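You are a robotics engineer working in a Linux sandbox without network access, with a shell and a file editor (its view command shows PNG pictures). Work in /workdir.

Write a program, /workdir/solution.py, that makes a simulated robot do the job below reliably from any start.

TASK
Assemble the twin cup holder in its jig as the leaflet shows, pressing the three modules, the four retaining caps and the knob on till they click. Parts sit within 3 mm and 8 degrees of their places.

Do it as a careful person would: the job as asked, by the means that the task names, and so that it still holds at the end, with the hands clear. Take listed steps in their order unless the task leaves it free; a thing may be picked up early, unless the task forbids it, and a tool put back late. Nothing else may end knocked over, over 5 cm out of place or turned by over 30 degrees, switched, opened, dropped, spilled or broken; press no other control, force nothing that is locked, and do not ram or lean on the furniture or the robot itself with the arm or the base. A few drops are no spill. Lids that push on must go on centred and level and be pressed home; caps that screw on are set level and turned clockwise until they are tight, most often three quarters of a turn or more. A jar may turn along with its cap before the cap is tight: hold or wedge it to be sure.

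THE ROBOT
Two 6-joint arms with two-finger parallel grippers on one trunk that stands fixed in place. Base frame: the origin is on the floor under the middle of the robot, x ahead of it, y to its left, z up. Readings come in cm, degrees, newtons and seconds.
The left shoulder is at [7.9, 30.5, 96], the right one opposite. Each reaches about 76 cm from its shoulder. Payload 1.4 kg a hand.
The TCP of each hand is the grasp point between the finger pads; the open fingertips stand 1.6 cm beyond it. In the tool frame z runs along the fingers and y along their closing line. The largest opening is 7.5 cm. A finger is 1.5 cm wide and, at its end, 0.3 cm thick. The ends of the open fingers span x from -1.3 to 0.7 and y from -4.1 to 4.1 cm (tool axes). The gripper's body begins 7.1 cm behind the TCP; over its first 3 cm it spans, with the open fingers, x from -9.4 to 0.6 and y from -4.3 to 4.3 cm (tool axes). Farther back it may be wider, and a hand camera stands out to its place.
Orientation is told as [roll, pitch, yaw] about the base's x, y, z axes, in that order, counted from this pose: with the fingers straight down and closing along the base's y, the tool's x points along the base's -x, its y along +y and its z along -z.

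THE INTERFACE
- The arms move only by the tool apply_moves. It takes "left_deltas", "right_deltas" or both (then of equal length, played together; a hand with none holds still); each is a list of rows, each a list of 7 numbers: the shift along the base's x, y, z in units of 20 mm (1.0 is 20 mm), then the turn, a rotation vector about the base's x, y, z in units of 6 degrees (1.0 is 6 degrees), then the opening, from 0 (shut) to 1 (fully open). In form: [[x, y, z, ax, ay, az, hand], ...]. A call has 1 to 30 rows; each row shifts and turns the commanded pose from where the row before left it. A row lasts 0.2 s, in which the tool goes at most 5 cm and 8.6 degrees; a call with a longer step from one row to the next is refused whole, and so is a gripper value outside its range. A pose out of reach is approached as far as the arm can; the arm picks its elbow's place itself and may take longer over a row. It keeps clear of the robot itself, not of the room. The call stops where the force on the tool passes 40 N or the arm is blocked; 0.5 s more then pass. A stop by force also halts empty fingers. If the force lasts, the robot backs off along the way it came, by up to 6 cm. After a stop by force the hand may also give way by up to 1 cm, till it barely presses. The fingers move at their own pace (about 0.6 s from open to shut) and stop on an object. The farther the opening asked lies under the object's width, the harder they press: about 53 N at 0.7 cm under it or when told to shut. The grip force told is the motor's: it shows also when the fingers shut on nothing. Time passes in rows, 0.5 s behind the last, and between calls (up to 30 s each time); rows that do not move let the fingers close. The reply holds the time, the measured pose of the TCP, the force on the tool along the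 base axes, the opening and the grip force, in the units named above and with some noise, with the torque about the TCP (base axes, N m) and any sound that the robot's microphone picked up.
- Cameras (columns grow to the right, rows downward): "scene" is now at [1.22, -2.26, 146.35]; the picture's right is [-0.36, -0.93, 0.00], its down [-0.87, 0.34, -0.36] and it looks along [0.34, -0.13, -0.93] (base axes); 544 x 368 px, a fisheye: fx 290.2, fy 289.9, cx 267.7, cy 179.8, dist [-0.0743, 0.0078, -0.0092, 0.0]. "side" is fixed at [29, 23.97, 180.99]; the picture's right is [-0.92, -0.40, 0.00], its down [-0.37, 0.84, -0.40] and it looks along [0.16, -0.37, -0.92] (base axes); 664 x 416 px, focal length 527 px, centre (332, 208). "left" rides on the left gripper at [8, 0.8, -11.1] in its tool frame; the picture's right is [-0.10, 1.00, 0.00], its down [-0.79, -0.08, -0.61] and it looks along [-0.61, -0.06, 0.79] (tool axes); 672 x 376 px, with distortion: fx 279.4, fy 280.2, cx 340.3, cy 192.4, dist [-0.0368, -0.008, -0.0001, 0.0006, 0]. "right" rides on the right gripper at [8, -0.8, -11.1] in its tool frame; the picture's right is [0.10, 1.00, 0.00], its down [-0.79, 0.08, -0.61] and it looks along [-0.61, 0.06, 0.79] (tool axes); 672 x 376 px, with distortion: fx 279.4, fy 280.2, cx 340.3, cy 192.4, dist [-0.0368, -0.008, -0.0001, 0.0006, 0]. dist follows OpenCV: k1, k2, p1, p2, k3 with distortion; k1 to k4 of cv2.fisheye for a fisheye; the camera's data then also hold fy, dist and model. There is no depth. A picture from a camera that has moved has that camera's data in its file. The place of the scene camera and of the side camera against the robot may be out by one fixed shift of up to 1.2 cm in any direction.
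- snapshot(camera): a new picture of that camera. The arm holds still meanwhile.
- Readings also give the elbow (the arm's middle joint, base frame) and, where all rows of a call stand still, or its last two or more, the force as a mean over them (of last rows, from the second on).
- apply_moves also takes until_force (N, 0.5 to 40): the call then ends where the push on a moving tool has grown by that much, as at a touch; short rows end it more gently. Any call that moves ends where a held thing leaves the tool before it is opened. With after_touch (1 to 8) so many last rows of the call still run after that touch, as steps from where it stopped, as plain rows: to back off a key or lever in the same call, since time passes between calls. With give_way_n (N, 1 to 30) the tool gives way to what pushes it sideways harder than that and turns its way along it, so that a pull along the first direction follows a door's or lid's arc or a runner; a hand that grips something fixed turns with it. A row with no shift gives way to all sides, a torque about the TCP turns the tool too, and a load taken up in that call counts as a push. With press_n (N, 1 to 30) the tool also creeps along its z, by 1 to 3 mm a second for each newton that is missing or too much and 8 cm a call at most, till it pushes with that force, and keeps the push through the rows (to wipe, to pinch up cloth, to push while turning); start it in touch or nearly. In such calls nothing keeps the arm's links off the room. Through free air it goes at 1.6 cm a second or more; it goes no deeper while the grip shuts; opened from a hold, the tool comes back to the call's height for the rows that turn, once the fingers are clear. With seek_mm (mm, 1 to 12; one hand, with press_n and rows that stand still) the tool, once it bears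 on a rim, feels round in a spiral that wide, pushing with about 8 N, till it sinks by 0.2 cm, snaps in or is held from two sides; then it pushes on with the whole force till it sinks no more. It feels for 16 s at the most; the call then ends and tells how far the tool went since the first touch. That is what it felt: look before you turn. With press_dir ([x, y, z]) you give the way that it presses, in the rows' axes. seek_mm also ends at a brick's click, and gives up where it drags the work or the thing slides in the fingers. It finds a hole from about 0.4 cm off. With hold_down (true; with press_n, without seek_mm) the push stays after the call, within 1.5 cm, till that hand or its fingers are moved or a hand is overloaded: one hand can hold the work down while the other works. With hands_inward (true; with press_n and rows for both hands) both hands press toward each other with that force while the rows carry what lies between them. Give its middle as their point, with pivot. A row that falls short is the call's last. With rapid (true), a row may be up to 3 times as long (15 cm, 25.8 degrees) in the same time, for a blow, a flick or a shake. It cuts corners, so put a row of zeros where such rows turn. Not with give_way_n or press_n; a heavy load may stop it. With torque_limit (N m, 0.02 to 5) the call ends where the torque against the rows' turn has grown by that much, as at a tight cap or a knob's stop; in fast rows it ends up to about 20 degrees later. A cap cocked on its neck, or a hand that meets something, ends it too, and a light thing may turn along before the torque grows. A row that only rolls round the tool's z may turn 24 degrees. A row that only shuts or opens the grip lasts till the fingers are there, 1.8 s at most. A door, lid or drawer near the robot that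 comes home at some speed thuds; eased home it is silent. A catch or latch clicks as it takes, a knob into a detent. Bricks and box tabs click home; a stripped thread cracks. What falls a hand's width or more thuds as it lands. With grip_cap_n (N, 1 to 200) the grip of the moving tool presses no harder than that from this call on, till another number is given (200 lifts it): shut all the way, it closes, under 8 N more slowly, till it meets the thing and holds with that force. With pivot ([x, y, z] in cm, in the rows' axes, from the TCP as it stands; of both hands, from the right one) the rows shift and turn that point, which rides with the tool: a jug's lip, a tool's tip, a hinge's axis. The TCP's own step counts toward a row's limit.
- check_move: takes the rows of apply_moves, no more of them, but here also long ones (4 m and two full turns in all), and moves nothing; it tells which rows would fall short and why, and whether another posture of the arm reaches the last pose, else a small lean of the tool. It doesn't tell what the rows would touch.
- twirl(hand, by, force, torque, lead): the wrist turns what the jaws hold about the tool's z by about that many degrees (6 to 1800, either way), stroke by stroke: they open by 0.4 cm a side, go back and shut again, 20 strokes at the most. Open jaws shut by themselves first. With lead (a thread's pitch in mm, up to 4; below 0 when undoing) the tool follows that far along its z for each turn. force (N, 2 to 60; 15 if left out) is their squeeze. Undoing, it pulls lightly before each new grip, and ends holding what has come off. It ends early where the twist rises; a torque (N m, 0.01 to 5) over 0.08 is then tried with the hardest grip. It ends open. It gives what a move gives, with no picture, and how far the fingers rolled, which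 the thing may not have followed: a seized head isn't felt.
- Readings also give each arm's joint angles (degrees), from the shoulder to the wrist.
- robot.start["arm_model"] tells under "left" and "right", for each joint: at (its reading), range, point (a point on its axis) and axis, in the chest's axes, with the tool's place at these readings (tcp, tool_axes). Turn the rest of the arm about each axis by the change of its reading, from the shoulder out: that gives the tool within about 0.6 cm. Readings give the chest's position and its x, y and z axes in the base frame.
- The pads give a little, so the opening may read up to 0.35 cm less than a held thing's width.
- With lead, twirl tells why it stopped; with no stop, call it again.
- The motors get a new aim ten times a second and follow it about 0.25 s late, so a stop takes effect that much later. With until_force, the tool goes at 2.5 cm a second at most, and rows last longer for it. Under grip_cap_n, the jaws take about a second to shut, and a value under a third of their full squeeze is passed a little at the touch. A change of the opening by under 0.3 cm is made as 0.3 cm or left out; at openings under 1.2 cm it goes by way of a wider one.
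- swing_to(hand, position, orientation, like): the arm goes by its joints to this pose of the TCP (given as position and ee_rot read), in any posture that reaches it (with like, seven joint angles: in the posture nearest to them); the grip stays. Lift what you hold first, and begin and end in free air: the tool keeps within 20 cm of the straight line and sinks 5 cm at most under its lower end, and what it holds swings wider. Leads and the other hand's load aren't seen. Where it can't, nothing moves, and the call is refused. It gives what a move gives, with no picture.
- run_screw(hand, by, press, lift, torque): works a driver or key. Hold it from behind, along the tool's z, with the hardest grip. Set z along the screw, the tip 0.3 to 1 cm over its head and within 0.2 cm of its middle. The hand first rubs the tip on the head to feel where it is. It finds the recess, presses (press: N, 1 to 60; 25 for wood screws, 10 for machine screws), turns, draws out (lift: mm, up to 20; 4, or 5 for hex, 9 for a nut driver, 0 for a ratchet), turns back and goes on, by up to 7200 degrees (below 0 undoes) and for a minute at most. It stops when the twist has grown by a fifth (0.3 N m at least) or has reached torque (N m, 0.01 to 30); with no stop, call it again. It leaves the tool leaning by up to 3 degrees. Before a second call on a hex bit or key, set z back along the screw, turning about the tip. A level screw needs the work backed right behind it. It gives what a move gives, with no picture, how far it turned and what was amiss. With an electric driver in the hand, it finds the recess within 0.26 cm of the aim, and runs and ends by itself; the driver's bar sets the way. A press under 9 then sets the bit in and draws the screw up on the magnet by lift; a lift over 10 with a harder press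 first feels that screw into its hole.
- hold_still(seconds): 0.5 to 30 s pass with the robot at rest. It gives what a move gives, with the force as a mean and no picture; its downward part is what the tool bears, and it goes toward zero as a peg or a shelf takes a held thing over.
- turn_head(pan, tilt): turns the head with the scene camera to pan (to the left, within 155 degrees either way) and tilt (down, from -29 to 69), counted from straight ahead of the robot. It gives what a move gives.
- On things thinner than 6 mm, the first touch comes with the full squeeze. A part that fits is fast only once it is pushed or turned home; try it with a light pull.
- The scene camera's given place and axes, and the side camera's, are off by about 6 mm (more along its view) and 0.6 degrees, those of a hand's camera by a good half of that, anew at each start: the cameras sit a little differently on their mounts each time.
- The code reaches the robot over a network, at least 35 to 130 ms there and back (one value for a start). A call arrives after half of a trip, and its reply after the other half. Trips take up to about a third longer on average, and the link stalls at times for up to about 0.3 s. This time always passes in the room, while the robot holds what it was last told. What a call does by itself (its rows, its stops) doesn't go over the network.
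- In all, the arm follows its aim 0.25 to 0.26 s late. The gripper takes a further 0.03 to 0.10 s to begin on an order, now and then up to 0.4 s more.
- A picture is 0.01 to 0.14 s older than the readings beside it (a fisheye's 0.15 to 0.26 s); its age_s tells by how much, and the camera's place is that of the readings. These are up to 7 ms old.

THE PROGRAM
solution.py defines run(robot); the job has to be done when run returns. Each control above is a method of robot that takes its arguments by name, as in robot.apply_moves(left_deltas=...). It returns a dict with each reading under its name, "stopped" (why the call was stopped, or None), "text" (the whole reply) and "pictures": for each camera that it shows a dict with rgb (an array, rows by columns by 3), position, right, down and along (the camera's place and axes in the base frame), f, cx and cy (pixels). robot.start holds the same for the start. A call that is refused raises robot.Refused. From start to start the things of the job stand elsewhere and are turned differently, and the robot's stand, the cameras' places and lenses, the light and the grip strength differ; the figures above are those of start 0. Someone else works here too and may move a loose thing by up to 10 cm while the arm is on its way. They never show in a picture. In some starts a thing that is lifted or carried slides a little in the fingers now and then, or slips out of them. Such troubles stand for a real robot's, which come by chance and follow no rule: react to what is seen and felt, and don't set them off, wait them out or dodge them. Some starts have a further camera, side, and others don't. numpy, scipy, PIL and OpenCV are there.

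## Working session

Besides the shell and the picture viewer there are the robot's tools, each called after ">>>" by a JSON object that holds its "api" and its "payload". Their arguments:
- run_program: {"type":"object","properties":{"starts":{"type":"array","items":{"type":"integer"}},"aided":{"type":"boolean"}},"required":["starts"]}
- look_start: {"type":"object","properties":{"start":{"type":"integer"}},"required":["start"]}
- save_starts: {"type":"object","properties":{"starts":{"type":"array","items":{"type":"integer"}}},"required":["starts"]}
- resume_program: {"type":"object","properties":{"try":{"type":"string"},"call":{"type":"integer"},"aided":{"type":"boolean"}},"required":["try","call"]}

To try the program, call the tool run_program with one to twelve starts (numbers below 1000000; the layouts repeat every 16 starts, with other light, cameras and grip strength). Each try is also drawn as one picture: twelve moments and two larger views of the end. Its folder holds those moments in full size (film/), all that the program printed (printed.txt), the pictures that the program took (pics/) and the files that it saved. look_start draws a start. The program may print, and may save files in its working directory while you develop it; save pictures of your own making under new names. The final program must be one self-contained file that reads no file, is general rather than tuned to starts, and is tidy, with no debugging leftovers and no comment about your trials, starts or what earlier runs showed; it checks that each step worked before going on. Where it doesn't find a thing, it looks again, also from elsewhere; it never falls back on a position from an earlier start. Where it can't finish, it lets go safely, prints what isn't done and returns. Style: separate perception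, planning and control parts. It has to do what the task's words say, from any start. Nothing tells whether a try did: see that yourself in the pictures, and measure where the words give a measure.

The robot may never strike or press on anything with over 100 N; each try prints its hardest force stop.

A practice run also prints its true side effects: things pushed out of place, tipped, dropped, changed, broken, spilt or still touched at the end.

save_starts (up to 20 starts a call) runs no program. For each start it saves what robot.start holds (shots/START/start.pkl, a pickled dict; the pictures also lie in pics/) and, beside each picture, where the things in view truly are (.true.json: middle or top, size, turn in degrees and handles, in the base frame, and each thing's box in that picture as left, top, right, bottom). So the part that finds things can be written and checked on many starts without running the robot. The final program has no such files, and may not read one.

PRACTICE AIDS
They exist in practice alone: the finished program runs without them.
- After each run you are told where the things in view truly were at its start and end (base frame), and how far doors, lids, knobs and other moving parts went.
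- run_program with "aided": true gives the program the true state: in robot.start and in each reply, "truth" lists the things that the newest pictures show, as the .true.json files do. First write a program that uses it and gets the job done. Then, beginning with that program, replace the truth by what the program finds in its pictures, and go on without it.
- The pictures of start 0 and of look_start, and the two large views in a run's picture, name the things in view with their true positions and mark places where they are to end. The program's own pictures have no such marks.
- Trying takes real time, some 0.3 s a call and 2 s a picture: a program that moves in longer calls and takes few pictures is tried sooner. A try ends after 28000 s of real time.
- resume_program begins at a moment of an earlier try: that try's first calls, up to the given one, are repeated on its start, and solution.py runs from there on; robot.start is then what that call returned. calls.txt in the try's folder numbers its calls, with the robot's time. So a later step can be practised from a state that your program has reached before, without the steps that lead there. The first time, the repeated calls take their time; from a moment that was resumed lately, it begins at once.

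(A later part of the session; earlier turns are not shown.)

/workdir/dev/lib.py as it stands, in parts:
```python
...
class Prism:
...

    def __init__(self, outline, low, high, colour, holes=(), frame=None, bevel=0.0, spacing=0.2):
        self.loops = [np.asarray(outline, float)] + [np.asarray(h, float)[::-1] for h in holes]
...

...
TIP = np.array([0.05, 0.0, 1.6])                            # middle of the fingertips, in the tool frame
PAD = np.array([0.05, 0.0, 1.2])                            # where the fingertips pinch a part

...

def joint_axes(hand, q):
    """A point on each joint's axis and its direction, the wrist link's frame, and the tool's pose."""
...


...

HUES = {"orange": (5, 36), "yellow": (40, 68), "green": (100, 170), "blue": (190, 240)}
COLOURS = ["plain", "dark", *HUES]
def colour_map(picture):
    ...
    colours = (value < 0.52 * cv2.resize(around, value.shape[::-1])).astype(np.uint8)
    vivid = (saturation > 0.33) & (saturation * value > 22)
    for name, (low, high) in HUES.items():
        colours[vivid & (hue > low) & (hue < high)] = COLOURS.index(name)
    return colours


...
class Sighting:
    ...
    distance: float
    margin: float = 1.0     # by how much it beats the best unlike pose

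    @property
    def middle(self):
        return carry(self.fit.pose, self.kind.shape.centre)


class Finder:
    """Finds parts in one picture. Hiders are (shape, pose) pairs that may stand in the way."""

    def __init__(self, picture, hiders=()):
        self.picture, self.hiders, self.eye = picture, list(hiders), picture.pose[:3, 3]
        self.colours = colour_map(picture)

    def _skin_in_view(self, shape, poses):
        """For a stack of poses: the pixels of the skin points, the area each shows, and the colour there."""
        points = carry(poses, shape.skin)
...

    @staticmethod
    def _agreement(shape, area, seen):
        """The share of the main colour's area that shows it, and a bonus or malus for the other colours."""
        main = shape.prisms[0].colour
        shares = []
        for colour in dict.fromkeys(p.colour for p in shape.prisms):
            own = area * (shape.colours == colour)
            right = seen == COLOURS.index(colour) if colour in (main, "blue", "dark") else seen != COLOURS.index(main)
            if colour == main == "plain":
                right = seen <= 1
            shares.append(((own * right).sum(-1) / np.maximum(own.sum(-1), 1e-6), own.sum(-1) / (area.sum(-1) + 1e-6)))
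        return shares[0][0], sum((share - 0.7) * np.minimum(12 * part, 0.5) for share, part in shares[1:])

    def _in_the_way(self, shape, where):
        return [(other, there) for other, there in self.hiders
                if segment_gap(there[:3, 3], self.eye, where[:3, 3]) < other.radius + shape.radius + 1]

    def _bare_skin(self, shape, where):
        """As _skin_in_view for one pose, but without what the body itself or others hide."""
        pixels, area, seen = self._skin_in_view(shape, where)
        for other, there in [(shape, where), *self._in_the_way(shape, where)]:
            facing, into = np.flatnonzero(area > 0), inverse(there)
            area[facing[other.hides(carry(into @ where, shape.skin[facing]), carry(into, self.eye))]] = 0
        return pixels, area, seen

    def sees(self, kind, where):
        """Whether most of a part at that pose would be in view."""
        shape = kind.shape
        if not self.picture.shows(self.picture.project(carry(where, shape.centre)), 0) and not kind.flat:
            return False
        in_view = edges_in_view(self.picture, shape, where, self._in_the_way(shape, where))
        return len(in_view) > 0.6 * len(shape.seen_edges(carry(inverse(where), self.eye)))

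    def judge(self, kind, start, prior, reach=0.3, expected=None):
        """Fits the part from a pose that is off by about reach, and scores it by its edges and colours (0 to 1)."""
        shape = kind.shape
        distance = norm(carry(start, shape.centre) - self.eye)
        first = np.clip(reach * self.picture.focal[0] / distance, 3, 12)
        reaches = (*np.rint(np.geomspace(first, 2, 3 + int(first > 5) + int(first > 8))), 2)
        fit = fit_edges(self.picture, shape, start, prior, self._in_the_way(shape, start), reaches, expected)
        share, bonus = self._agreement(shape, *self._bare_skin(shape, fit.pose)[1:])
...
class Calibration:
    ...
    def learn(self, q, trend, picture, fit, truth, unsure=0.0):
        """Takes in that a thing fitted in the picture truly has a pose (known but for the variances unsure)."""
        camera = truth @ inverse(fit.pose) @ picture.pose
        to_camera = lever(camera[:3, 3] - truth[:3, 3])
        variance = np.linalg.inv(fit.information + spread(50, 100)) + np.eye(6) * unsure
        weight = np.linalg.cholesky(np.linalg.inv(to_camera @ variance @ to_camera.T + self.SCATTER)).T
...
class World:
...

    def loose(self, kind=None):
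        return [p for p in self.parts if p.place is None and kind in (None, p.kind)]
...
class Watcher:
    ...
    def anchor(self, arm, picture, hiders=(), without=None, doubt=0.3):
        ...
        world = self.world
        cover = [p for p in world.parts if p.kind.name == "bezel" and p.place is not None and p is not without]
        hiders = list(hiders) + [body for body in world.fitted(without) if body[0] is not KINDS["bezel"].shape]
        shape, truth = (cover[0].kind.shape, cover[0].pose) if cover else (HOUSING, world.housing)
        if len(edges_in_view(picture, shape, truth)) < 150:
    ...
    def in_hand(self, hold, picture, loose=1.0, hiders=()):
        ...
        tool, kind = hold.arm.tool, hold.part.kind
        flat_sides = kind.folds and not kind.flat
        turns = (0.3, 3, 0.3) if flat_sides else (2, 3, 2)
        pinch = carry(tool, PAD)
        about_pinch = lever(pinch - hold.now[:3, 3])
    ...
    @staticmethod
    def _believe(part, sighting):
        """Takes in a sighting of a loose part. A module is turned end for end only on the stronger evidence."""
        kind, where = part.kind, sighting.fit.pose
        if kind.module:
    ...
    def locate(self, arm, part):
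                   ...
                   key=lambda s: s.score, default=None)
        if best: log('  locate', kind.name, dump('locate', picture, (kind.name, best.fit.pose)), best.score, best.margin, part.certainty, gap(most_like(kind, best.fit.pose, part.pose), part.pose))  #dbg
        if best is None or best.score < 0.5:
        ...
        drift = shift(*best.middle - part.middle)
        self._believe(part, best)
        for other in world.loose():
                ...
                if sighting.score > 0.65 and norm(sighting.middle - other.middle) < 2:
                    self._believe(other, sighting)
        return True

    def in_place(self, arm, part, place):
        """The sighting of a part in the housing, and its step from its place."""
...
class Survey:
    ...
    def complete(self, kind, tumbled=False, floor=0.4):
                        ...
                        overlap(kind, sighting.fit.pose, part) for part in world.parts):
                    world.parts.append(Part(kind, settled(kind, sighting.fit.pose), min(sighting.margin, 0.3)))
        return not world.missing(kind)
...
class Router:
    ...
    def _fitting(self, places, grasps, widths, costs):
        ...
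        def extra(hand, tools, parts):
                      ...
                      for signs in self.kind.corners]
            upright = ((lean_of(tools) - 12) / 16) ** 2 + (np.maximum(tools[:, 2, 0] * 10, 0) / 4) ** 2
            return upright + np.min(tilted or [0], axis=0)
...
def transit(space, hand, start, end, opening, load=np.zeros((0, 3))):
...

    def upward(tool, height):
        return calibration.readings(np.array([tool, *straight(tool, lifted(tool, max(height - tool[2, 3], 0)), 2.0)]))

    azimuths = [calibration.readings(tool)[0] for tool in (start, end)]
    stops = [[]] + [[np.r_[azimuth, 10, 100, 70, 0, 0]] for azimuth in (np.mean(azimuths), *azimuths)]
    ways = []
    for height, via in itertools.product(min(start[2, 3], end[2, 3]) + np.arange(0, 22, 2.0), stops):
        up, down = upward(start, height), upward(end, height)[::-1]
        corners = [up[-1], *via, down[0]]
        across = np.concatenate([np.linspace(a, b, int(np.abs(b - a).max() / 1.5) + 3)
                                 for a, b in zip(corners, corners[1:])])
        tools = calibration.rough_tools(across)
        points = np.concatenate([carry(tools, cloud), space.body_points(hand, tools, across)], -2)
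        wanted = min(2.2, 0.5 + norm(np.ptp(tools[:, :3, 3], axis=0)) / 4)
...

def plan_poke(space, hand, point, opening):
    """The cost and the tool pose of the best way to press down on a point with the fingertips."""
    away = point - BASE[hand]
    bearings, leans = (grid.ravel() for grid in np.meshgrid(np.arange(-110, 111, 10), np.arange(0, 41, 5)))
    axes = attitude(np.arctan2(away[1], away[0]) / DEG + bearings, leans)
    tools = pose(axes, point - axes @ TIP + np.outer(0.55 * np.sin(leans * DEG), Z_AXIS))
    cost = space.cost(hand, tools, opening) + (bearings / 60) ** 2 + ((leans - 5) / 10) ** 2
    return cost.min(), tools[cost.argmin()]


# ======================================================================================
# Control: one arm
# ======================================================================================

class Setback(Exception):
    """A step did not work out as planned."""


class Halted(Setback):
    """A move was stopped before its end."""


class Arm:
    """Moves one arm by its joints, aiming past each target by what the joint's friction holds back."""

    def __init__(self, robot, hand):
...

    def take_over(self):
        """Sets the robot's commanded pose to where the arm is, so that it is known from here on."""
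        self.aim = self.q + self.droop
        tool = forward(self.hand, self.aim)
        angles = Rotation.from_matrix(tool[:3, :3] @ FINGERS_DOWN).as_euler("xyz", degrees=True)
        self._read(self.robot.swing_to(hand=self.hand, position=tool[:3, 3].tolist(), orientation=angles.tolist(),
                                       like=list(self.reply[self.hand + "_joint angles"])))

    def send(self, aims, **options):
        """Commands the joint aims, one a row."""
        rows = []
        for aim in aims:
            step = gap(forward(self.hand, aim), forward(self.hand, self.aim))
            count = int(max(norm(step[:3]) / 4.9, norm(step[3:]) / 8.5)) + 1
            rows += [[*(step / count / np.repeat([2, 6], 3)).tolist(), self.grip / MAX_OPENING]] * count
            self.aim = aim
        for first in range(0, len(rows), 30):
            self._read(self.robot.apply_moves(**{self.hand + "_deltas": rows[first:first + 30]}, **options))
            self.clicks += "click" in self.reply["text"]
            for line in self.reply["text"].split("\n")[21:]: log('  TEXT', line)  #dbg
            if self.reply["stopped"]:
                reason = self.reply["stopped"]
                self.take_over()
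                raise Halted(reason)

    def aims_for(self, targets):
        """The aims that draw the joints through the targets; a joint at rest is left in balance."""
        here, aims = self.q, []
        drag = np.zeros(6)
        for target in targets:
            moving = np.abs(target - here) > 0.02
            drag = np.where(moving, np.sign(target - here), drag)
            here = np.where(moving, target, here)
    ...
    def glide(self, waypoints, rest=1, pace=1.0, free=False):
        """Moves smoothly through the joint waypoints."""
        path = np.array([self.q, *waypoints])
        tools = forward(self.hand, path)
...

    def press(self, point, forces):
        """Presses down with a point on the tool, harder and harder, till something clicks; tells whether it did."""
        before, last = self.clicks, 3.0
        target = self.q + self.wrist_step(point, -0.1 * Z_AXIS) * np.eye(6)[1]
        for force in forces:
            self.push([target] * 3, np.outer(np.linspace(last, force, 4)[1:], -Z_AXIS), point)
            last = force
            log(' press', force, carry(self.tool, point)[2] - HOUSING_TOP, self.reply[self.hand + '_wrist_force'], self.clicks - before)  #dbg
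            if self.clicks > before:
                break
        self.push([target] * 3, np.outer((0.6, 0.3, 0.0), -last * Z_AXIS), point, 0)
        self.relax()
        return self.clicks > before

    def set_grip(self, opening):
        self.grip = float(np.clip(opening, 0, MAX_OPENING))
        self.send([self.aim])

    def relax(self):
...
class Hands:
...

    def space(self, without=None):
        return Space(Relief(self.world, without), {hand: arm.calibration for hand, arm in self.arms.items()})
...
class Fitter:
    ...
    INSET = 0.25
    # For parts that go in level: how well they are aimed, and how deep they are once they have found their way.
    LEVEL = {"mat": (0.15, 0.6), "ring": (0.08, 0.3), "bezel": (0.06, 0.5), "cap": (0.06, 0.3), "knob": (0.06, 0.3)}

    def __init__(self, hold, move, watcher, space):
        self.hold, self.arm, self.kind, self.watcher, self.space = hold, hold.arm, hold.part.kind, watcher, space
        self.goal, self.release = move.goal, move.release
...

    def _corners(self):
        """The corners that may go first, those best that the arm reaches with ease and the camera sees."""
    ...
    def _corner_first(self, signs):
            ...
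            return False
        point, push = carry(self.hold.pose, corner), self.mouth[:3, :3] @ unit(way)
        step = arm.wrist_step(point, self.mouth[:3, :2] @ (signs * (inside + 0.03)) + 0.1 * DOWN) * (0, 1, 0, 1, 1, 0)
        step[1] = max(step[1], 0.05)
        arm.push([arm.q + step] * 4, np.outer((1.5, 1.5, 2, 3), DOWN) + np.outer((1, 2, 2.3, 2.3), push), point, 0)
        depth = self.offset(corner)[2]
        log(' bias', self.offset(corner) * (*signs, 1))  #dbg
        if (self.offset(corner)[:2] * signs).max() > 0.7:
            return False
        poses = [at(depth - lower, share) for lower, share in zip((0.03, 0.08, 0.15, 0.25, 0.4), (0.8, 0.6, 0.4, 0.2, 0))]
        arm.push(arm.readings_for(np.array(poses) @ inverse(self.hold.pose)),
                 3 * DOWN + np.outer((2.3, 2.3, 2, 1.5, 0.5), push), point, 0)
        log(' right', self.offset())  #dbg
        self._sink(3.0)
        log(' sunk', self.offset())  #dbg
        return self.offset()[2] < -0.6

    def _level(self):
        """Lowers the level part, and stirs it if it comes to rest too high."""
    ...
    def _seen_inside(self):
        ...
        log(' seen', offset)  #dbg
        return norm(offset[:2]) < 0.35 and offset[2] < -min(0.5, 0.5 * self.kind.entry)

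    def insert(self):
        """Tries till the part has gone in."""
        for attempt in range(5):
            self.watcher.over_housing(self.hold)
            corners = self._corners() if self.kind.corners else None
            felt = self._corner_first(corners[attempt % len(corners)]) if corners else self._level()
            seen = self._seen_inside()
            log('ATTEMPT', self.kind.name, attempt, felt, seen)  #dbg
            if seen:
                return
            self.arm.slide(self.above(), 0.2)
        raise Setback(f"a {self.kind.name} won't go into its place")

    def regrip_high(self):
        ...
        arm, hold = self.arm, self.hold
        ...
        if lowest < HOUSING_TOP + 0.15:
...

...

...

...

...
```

```bash
cd /workdir/dev
cat ed.py; python - <<'E'
from ed import *
sub('47_finding','''HUES = {"orange": (5, 36), "yellow": (40, 68), "green": (100, 170), "blue": (190, 240)}''',
'''# For each colour its span of hues, its least saturation and its least chroma.
HUES = {"orange": (5, 36, 0.33, 20), "yellow": (40, 68, 0.33, 16), "green": (100, 170, 0.22, 8),
        "blue": (190, 240, 0.33, 22)}''')
sub('47_finding','''    vivid = (saturation > 0.33) & (saturation * value > 22)
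    for name, (low, high) in HUES.items():
        colours[vivid & (hue > low) & (hue < high)] = COLOURS.index(name)''',
'''    for name, (low, high, vivid, chroma) in HUES.items():
        colours[(saturation > vivid) & (saturation * value > chroma) & (hue > low) & (hue < high)] = COLOURS.index(name)''')
sub('47_finding','''    margin: float = 1.0     # by how much it beats the best unlike pose

    @property
    def middle(self):
        return carry(self.fit.pose, self.kind.shape.centre)
''','''    margin: float = 1.0     # by how much it beats the best unlike pose

    @property
    def middle(self):
        return carry(self.fit.pose, self.kind.shape.centre)

    def depth_doubt(self, eye):
        """The likely error of its place, as a vector along the line of sight: its size tells little of its distance."""
        return unit(self.middle - eye) * self.distance ** 2 / (650 * self.kind.shape.radius)

    def on_table(self, eye):
        """Its pose at rest on the table, brought there along the line of sight as far as that is in doubt."""
        doubt, drop = self.depth_doubt(eye), settled(self.kind, self.fit.pose)[2, 3] - self.fit.pose[2, 3]
        return settled(self.kind, shift(*doubt * doubt[2] * drop / (doubt[2] ** 2 + 0.05 ** 2)) @ self.fit.pose)
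''')
sub('50_calibration','''(known but for the variances unsure)."""''','''(known but for the covariance unsure)."""''')
sub('50_calibration','''+ np.eye(6) * unsure''','''+ unsure''')
between('57_watch','    @staticmethod\n    def _believe','    def in_place','''    @staticmethod
    def _believe(part, sighting, picture):
        """Takes in a sighting of a loose part. A module is turned end for end only on the stronger evidence."""
        kind, where = part.kind, sighting.on_table(picture.pose[:3, 3])
        if kind.module:
            opposed = where[:3, 2] @ part.pose[:3, 2] < -0.5
            lead = part.certainty + sighting.margin * (-1 if opposed else 1)
            where = end_for_end(kind, where) if opposed and lead > 0 else where
            part.certainty = min(abs(lead), 1.0)
        part.pose = settled(kind, most_like(kind, where, part.pose))

    @staticmethod
    def _ground(arm, picture, sighting):
        """Corrects the arm's height by a part that is seen to rest on the table."""
        before, doubt = picture.pose, np.r_[sighting.depth_doubt(picture.pose[:3, 3]), 0, 0, 0]
        unsure = np.diag([3, 3, 0.03, 20, 20, 20]) ** 2 + np.outer(doubt, doubt)
        arm.calibration.learn(arm.q, arm.trend, picture, sighting.fit, settled(sighting.kind, sighting.fit.pose), unsure)
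        arm.place(picture)
        sighting.fit.pose = picture.pose @ inverse(before) @ sighting.fit.pose

    def locate(self, arm, part):
        """Finds a loose part anew near where it should lie, and its neighbours with it."""
        world, kind, picture = self.world, part.kind, arm.look()
        anchored = self.anchor(arm, picture, [(p.kind.shape, p.pose) for p in world.loose()])
        finder, others = Finder(picture, world.bodies(part)), [p for p in world.parts if p is not part]
        found = [finder.on_table(kind, [part.pose]), *finder.find(kind, part.middle, 3.0)]
        if max(s.score for s in found) < 0.7:
            found += finder.find(kind, part.middle, 4.0, tumbled=True)
        best = max((s for s in found if not any(overlap(kind, s.fit.pose, p) for p in others)),
                   key=lambda s: s.score, default=None)
        if best: log('  locate', kind.name, dump('locate', picture, (kind.name, best.fit.pose)), 'A' * anchored, best.score, best.margin, part.certainty, gap(most_like(kind, best.fit.pose, part.pose), part.pose))  #dbg
        if best is None or best.score < 0.5:
            return False
        if not anchored:
            self._ground(arm, picture, best)
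        drift = shift(*best.middle - part.middle)
        self._believe(part, best, picture)
        for other in world.loose():
            if other is not part and norm(other.middle - part.middle) < 9 + other.kind.shape.radius:
                finder.hiders = world.bodies(other)
                sighting = finder.on_table(other.kind, [other.pose, drift @ other.pose], reach=0.6)
                if sighting.score > 0.65 and norm(sighting.middle - other.middle) < 2:
                    self._believe(other, sighting, picture)
        return True

''')
sub('47_finding','''        self.picture, self.hiders, self.eye = picture, list(hiders), picture.pose[:3, 3]
        self.colours = colour_map(picture)
''','''        self.picture, self.hiders, self.colours = picture, list(hiders), colour_map(picture)

    @property
    def eye(self):
        return self.picture.pose[:3, 3]
''')
sub('58_survey','settled(kind, sighting.fit.pose), min','settled(kind, sighting.fit.pose), min')
sub('57_watch','''        flat_sides = kind.folds and not kind.flat
        turns = (0.3, 3, 0.3) if flat_sides else (2, 3, 2)
''','''        turns = (2, 3, 2) if kind.flat else (0.2, 0.2, 0.2)
''')
E
grep -n "def sub" -A12 ed.py | head -5
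```

```text
def sub(f,old,new):
    s=open('/workdir/dev/src/'+f).read(); assert old in s,(f,old[:60]); open('/workdir/dev/src/'+f,'w').write(s.replace(old,new,1))
def between(f,a,b,new):
    s=open('/workdir/dev/src/'+f).read(); i=s.index(a); j=s.index(b,i) if b else len(s); open('/workdir/dev/src/'+f,'w').write(s[:i]+new+s[j:])
1:def sub(f,old,new):
2-    s=open('/workdir/dev/src/'+f).read(); assert old in s,(f,old[:60]); open('/workdir/dev/src/'+f,'w').write(s.replace(old,new,1))
3-def between(f,a,b,new):
4-    s=open('/workdir/dev/src/'+f).read(); i=s.index(a); j=s.index(b,i) if b else len(s); open('/workdir/dev/src/'+f,'w').write(s[:i]+new+s[j:])Traceback (most recent call last):
  File "<stdin>", line 2, in <module>
  File "/workdir/dev/ed.py", line 2, in sub
    s=open('/workdir/dev/src/'+f).read(); assert old in s,(f,old[:60]); open('/workdir/dev/src/'+f,'w').write(s.replace(old,new,1))
      ~~~~^^^^^^^^^^^^^^^^^^^^^^^
FileNotFoundError: [Errno 2] No such file or directory: '/workdir/dev/src/47_finding'
```

```bash
cd /workdir/dev; cat > ed.py <<'E'
import glob
def path(f): return glob.glob('/workdir/dev/src/'+f+'*')[0]
def sub(f,old,new):
    s=open(path(f)).read()
    if old not in s: print('MISSING',f,old[:70]); return
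    open(path(f),'w').write(s.replace(old,new,1))
def between(f,a,b,new):
    s=open(path(f)).read()
    try: i=s.index(a); j=s.index(b,i) if b else len(s)
    except ValueError: print('MISSING',f,a[:50],b and b[:40]); return
    open(path(f),'w').write(s[:i]+new+s[j:])
E
python - <<'E'
from ed import *
sub('47','''HUES = {"orange": (5, 36), "yellow": (40, 68), "green": (100, 170), "blue": (190, 240)}''',
'''# For each colour its span of hues, its least saturation and its least chroma.
HUES = {"orange": (5, 36, 0.33, 20), "yellow": (40, 68, 0.33, 16), "green": (100, 170, 0.22, 8),
        "blue": (190, 240, 0.33, 22)}''')
between('47','    vivid = (saturation > 0.33)','    return colours','''    for name, (low, high, vivid, chroma) in HUES.items():
        colours[(saturation > vivid) & (saturation * value > chroma) & (hue > low) & (hue < high)] = COLOURS.index(name)
''')
sub('47','''        return carry(self.fit.pose, self.kind.shape.centre)
''','''        return carry(self.fit.pose, self.kind.shape.centre)

    def depth_doubt(self, eye):
        """The likely error of its place, as a vector along the line of sight: its size tells little of its distance."""
        return unit(self.middle - eye) * self.distance ** 2 / (650 * self.kind.shape.radius)

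    def on_table(self, eye):
        """Its pose at rest on the table, brought there along the line of sight as far as that is in doubt."""
        doubt, drop = self.depth_doubt(eye), settled(self.kind, self.fit.pose)[2, 3] - self.fit.pose[2, 3]
        return settled(self.kind, shift(*doubt * doubt[2] * drop / (doubt[2] ** 2 + 0.05 ** 2)) @ self.fit.pose)
''')
sub('50','''(known but for the variances unsure)."""''','''(known but for the covariance unsure)."""''')
sub('50','''+ np.eye(6) * unsure''','''+ unsure''')
sub('57','def _believe(part, sighting):','def _believe(part, sighting, picture):')
sub('57','kind, where = part.kind, sighting.fit.pose','kind, where = part.kind, sighting.on_table(picture.pose[:3, 3])')
sub('57','''    def locate(self''','''    @staticmethod
    def _ground(arm, picture, sighting):
        """Corrects the arm's height by a part that is seen to rest on the table."""
        before, doubt = picture.pose, np.r_[sighting.depth_doubt(picture.pose[:3, 3]), 0, 0, 0]
        unsure = np.diag([3, 3, 0.03, 20, 20, 20]) ** 2 + np.outer(doubt, doubt)
        arm.calibration.learn(arm.q, arm.trend, picture, sighting.fit, settled(sighting.kind, sighting.fit.pose), unsure)
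        arm.place(picture)
        sighting.fit.pose = picture.pose @ inverse(before) @ sighting.fit.pose

    def locate(self''')
sub('57','        self.anchor(arm, picture, [(p.kind.shape, p.pose) for p in world.loose()])','        anchored = self.anchor(arm, picture, [(p.kind.shape, p.pose) for p in world.loose()])')
sub('57',"best.fit.pose)), best.score, best.margin, part.certainty","best.fit.pose)), 'A' * anchored, best.score, best.margin, part.certainty")
sub('57','''        drift = shift(''','''        if not anchored:
            self._ground(arm, picture, best)
        drift = shift(''')
sub('57','self._believe(part, best)','self._believe(part, best, picture)')
sub('57','self._believe(other, sighting)','self._believe(other, sighting, picture)')
between('47','        self.picture, self.hiders, self.eye = picture','\n    def _skin_in_view','''        self.picture, self.hiders, self.colours = picture, list(hiders), colour_map(picture)

    @property
    def eye(self):
        return self.picture.pose[:3, 3]
''')
between('57','        flat_sides = kind.folds','        pinch = carry(tool','        turns = (2, 3, 2) if kind.flat else (0.15, 0.15, 0.15)\n')
# arm
between('70','    def take_over(self):','    def aims_for','''    def take_over(self):
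        """Sets the robot's commanded pose to where the arm is, so that it is known from here on."""
        self.aim = np.clip(self.q + self.droop, JOINT_LOW + 2, JOINT_HIGH - 2)
        tool = forward(self.hand, self.aim)
        angles = Rotation.from_matrix(tool[:3, :3] @ FINGERS_DOWN).as_euler("xyz", degrees=True)
        try:
            self._read(self.robot.swing_to(hand=self.hand, position=tool[:3, 3].tolist(), orientation=angles.tolist(),
                                           like=list(self.reply[self.hand + "_joint angles"])))
        except self.robot.Refused as refusal:
            log('  REFUSED', refusal)  #dbg
            self.aim = self.q

    def send(self, aims, **options):
        """Commands the joint aims, one a row."""
        rows = []
        for aim in np.clip(aims, JOINT_LOW + 2, JOINT_HIGH - 2):
            step = gap(forward(self.hand, aim), forward(self.hand, self.aim))
            count = int(max(norm(step[:3]) / 4.9, norm(step[3:]) / 8.5)) + 1
            rows += [[*(step / count / np.repeat([2, 6], 3)).tolist(), self.grip / MAX_OPENING]] * count
            self.aim = aim
        for first in range(0, len(rows), 30):
            self._read(self.robot.apply_moves(**{self.hand + "_deltas": rows[first:first + 30]}, **options))
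            heard = str(self.reply.get("heard", ""))
            self.clicks += "snap" in heard or "click" in heard
            for key in self.reply: (key in ('stopped', 'text', 't', 'truth', 'pictures') or key.startswith(('left_', 'right_', 'chest', 'head ', 'hardest', 'stops so'))) or log('  TEXT', key, self.reply[key])  #dbg
            reason = self.reply["stopped"] or "out of reach" * ("out of reach" in self.reply["text"])
            if reason:
                log('  HALT', reason, self.aim - self.q)  #dbg
                self.take_over()
                raise Halted(reason)

''')
between('70','    def press(self','    def set_grip','''    def press(self, point, forces):
        """Presses down with a point on the tool, harder and harder, till something clicks; tells whether it did."""
        before, last = self.clicks, 3.0
        try:
            for force in forces:
                target = self.q + self.wrist_step(point, -0.1 * Z_AXIS) * np.eye(6)[1]
                self.push([target] * 3, np.outer(np.linspace(last, force, 4)[1:], -Z_AXIS), point)
                last = force
                log(' press', force, carry(self.tool, point)[2] - HOUSING_TOP + 0.022 * force, self.reply[self.hand + '_wrist_force'], self.clicks - before, self.aim - self.q)  #dbg
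                if self.clicks > before:
                    break
            self.push([self.q] * 3, np.outer((0.6, 0.3, 0.0), -last * Z_AXIS), point, 0)
            self.relax()
        except Halted:
            pass
        return self.clicks > before

''')
E
python - <<'E'
import sys; sys.path.insert(0,'/workdir/dev')
import rec
for n,kw,r,t in rec.load('/workdir/runs/017_start10'):
    if 'snap' in r.get('text',''): print({k:v for k,v in r.items() if 'snap' in str(v) and k!='text' and k!='pictures'})
E
```

```text
{'heard': 'snap'}
```

```bash
cd /workdir/dev; cat > e1.py <<'E'
from ed import *
sub('25','''PAD = np.array''','''TIP_EDGE = np.array([0.55, 0.0, 1.58])                      # their edge that touches first when the hand leans
PAD = np.array''')
sub('25','''def joint_axes(''','''def within_limits(q, margin=4.0):
    return np.clip(q, JOINT_LOW + margin, JOINT_HIGH - margin)


def joint_axes(''')
sub('70','np.clip(self.q + self.droop, JOINT_LOW + 2, JOINT_HIGH - 2)','within_limits(self.q + self.droop, 2)')
sub('70','np.clip(aims, JOINT_LOW + 2, JOINT_HIGH - 2)','within_limits(aims, 2)')
sub('70','path = np.array([self.q, *waypoints])','path = np.array([self.q, *within_limits(waypoints)])')
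between('64','    def upward(','        tools = calibration.rough_tools(across)','''    def upward(tool, height):
        tools = np.array([tool, *straight(tool, lifted(tool, max(height - tool[2, 3], 0)), 2.0)])
        return within_limits(calibration.readings(tools))

    azimuths = [calibration.readings(tool)[0] for tool in (start, end)]
    stops = [[]] + [[np.r_[azimuth, 10, 100, 70, 0, 0]] for azimuth in (np.mean(azimuths), *azimuths)]
    ways = []
    for height, via in itertools.product(min(start[2, 3], end[2, 3]) + np.arange(0, 22, 2.0), stops):
        up, down = upward(start, height), upward(end, height)[::-1]
        corners = [up[-1], *via, down[0]]
        across = np.concatenate([np.linspace(a, b, int(np.abs(b - a).max() / 1.5) + 3)
                                 for a, b in zip(corners, corners[1:])])
''')
between('66','def plan_poke',None,'''def plan_poke(space, hand, point, opening):
    """The cost and the tool pose of the best way to press down on a point; the wrist should bear little of it."""
    away = point - BASE[hand]
    bearings, leans = (grid.ravel() for grid in np.meshgrid(np.arange(-120, 121, 10), np.arange(5, 41, 2.5)))
    axes = attitude(np.arctan2(away[1], away[0]) / DEG + bearings, leans)
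    tools = pose(axes, point - axes @ TIP_EDGE)
    q = np.nan_to_num(space.calibrations[hand].rough_readings(tools))
    wrist = torques_for(hand, q, 30 * Z_AXIS, carry(forward(hand, q), TIP_EDGE)[:, None])[:, 3:] / STIFFNESS[3:]
    cost = space.cost(hand, tools, opening) + (norm(wrist, axis=1) / 5) ** 2 + (leans / 20) ** 2
    return cost.min(), tools[cost.argmin()]


def plan_sounding(space, hold, goal, level):
    """A pose near its goal at which a held part would rest flat on a surface of that level, or None."""
    shape = hold.part.kind.shape
    offsets = np.vstack([circle(radius, step=30) for radius in (0.6, 0.9, 1.6, 2.0, 2.5)])
    poses = pose(goal[:3, :3], np.c_[goal[:2, 3] + offsets, np.full(len(offsets), level)])
    under = carry(poses, shape.skin[shape.skin[:, 2] < 0.01])
    borne = (np.abs(space.relief.height(under, Relief.TIGHT) - level) < 0.05).mean(1)
    cost = space.finger_cost(poses @ inverse(hold.pose), np.full(len(poses), hold.width)) + norm(offsets, axis=1)
    cost += NEVER * ((borne < 0.35) | (space.relief.clearance(under, Relief.NEAR) < -0.05))
    return poses[cost.argmin()] if cost.min() < NEVER else None


''')
sub('62','upright = ((lean_of(tools) - 12) / 16) ** 2','upright = ((lean_of(tools) - 12) / 11) ** 2')
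sub('57','''    @staticmethod
    def _believe''','''    def resting(self, hold, level):
        """Settles how far from the camera a held part is, while it rests on a surface of that level."""
        if self.over_housing(hold):
            ray = unit(hold.now[:3, 3] - carry(hold.arm.tool, hold.arm.calibration.camera()[:3, 3]))
            along = (level - hold.now[2, 3]) / min(ray[2], -0.25)
            log('  resting', along, ray[2])  #dbg
            if abs(along) < 1.2:
                hold.pose = inverse(hold.arm.tool) @ shift(*ray * along) @ hold.now

    @staticmethod
    def _believe''')
sub('55','''    def loose(self''','''    def cover(self, without=None):
        """The bezel, once it is fitted."""
        return next((p for p in self.parts if p.kind.name == "bezel" and p.place is not None and p is not without), None)

    def top_level(self):
        return self.cover().pose[2, 3] + self.cover().kind.height if self.cover() else HOUSING_TOP

    def loose(self''')
between('57','        cover = [p for','        hiders = list','        cover = world.cover(without)\n')
sub('57','(cover[0].kind.shape, cover[0].pose)','(cover.kind.shape, cover.pose)')
between('80','    # For parts that go in level','    def __init__','''    # For parts that go in level: how well they are aimed, and how deep they are once they have found their way.
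    LEVEL = {"mat": (0.15, 0.6), "ring": (0.08, 0.3), "bezel": (0.06, 0.5), "cap": (0.06, 0.3), "knob": (0.06, 0.3),
             "dimmer": (0.06, 0.35), "lamp": (0.06, 0.35), "charger": (0.06, 0.35)}

''')
sub('80','''    def _corners(self''','''    def _sound(self):
        """Rests the part on the housing beside its place: one camera alone can't tell how far away it is."""
        level, point = self.watcher.world.top_level(), self.hold.pose[:3, 3]
        spot = plan_sounding(self.space, self.hold, self.goal, level)
        if spot is not None:
            high = self.above()[2, 3]
            self.arm.slide(lifted(spot, self.mouth[2, 3] + 0.9 - level) @ inverse(self.hold.pose), 0.15)
            self._hover(spot, np.zeros(3), 0.8, 0.2)
            self.arm.lower(point, self.hold.now[2, 3] - level + 0.2, 2.0)
            self.watcher.resting(self.hold, level)
            self.arm.slide(lifted(self.arm.tool, high - self.arm.tool[2, 3]), 0.2)
            self.arm.slide(self.above(), 0.15)

    def _corners(self''')
between('80','        point, push = carry(self.hold.pose, corner)',"        log(' right'",'''        point, push = carry(self.hold.pose, corner), self.mouth[:3, :3] @ unit(way)
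        for force in (2.3, 3.3, 4.3):
            step = arm.wrist_step(point, self.mouth[:3, :2] @ (signs * (inside + 0.03)) + 0.1 * DOWN) * (0, 1, 0, 1, 1, 0)
            step[1] = max(step[1], 0.05)
            forces = np.outer((1.5, 1.5, 2, 2.5), DOWN) + np.outer((0.5, 0.9, 1, 1), force * push)
            arm.push([arm.q + step] * 4, forces, point, 0)
            inside = -self.offset(corner)[:2] * signs
            log(' bias', force, self.offset(corner) * (*signs, 1))  #dbg
            if inside.max() < 0:
                break
        if inside.min() < -0.7:
            return False
        depth = self.offset(corner)[2]
        poses = [at(depth - lower, share) for lower, share in zip((0.03, 0.08, 0.15, 0.25, 0.4), (0.8, 0.6, 0.4, 0.2, 0))]
        arm.push(arm.readings_for(np.array(poses) @ inverse(self.hold.pose)),
                 3 * DOWN + np.outer((1, 1, 0.9, 0.6, 0.2), min(force, 3) * push), point, 0)
''')
sub('80','offset[2] < -min(0.5, 0.5 * self.kind.entry)','offset[2] < -min(0.3, 0.5 * self.kind.entry)')
between('80','    def insert(self)',None,'''    def insert(self):
        """Tries till the part has gone in. Parts with a bevel go in level, the others corner first."""
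        for attempt in range(6):
            self.watcher.over_housing(self.hold)
            if not self.kind.flat and attempt % 3 == 0:
                self._sound()
                self.watcher.over_housing(self.hold)
            if self.kind.name in self.LEVEL and not (self.kind.corners and attempt % 3 == 2):
                felt = self._level()
            else:
                corners = self._corners()
                felt = self._corner_first(corners[attempt % len(corners)])
            seen = self._seen_inside()
            log('ATTEMPT', self.kind.name, attempt, felt, seen)  #dbg
            if seen:
                return
            self.arm.slide(self.above(), 0.2)
        raise Setback(f"a {self.kind.name} won't go into its place")


''')
sub('85','CLICK_FORCES = (10, 18, 26, 33)','CLICK_FORCES = (10, 18, 24, 29, 33, 37, 41)')
between('85','    def _poke(self','    def advance','''    def _poke(self, part, goal, forces):
        """Presses a part that sits in its place down with the fingertips; gives the arm that did it."""
        kind, space = part.kind, self.hands.space(part)
        body = kind.shape.prisms[0].vertices()
        top = kind.shape.skin[np.abs(kind.shape.skin[:, 2] - body[:, 2].max()) < 0.05].mean(0)
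        shaft, proud = kind.height - top[2], max(part.pose[2, 3] - goal[2, 3], 0)
        opening = 0.95 * (shaft > 0.5)
        cost, tool, hand = min(((*plan_poke(space, hand, carry(lifted(goal, 0.3), top), opening), hand) for hand in HANDS),
                               key=lambda option: option[0])
        if cost >= NEVER:
            raise Setback(f"a {kind.name} can't be pressed home")
        arm, tool = self.hands.arms[hand], lifted(tool, proud - 0.3)
        arm.grip = opening
        self.hands.travel(arm, lifted(tool, shaft + 1.5))
        self.watcher.anchor(arm, arm.look(), [(kind.shape, part.pose)], part)
        arm.trim(shift(*TIP_EDGE), lifted(tool, shaft + 0.5) @ shift(*TIP_EDGE), 0.1)
        if opening:
            arm.slide(arm.arc(tool, TIP_EDGE, 0.5), 0.1)
        arm.lower(TIP_EDGE, arm.tool[2, 3] - tool[2, 3] + 0.2, 1.0)
        arm.lower(TIP_EDGE, arm.tool[2, 3] - tool[2, 3] + proud + 0.1, 3.0)
        log(' poke', hand, cost, lean_of(tool), carry(inverse(goal) @ arm.tool, TIP_EDGE) - top)  #dbg
        arm.press(TIP_EDGE, forces)
        arm.slide(lifted(arm.tool, 4.5))
        return arm

    def _fit(self, hold, move):
        arm, part, kind = hold.arm, hold.part, hold.part.kind
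        fitter, clicks = Fitter(hold, move, self.watcher, self.hands.space(part)), self.hands.clicks
        self.hands.travel(arm, fitter.above(), hold)
        fitter.insert()
        if kind.clicks and not kind.module and self.hands.clicks == clicks:
            arm.press(hold.pose[:3, 3], CLICK_FORCES[:4])
        self._release(hold)
        for attempt in range(4):
            sighting, step = self.watcher.in_place(arm, part, move.place)
            if sighting.fit.support < 0.35:
                raise self._lose(part, part.middle)
            part.pose = nudge(move.goal, step)
            if step[2] < 0.3 and (self.hands.clicks > clicks or not kind.clicks) or attempt == 2:
                part.pose, part.place = move.goal, move.place
                return
            arm = self._poke(part, move.goal, CLICK_FORCES if kind.clicks else (6,))
        raise Setback(f"a {kind.name} won't go home")

''')
sub('72','''    def space(self''','''    @property
    def clicks(self):
        return sum(arm.clicks for arm in self.arms.values())

    def space(self''')
E
python e1.py; echo '{"0":["dimmer","lamp","charger","bezel","cap","knob"],"6":["bezel","cap","cap","cap"],"1":["dimmer","bezel","knob","cap"],"8":["charger","lamp","grip finger","grip finger"],"10":["dimmer","lamp","bezel","knob"],"2":["lamp","bezel","cap","cap"]}' > cfg.json; python build.py debug; python -c "import lib"; python plan_test.py 2>&1 | tail -1; cat plan_test.py
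```

```text
from dv import *
lay=pickle.load(open('lay.pkl','rb')); rng=np.random.default_rng(0)
def cals():
    out={}
    for h in HANDS:
        c=Calibration(h,Fit(camera_mount(h),1,1,np.eye(6))); c.values[9:15]=rng.normal(0,1,6)*[1,.6,.5,2.5,2,2]; out[h]=c
    return out
def world_of(st):
    H,P=lay[st]; H=H.copy(); H[2,3]=HOUSING_TOP; w=World(H)
    for k,c,yaw,size in P:
        K=KINDS[kind_of(k)]; w.parts.append(Part(K,K.lying(1 if K.module else 0,yaw,c)))
    return w
if __name__=='__main__':
  for st in map(int,sys.argv[1:]):
    w=world_of(st); C=cals(); t0=time.time(); line=[]
    for K in KINDS.values():
        while w.loose(K):
            p=min(w.loose(K),key=lambda p:norm(p.middle-w.housing[:3,3])); txt=''
            for n in range(6):
                m=plan_move(Space(Relief(w,p),C),w,p)
                if m.cost>=NEVER or n==5: txt+=f' FAIL({p.pose[0,3]:.0f},{p.pose[1,3]:.0f})'; p.place=w.free_places(K)[0]; p.pose=w.housing@K.places[p.place]; break
                txt+=f' {"D"*m.drag}{m.hand[0].upper()}{lean_of(p.pose@m.grasp):.0f}>{lean_of(m.goal@m.grasp):.0f}'+(f'[{m.cost:.0f}]' if n==0 else '')
                p.pose=m.goal
                if m.place is not None: p.place=m.place; txt+=f'^{m.release}' if m.release else ''; break
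                p.pose=settled(K,m.goal)
            if txt.count('>')>1+K.module or 'FAIL' in txt or m.cost>10: line.append(K.name[:4]+txt)
    print(st,f'{time.time()-t0:.0f}s',' |'.join(line),flush=True)
```

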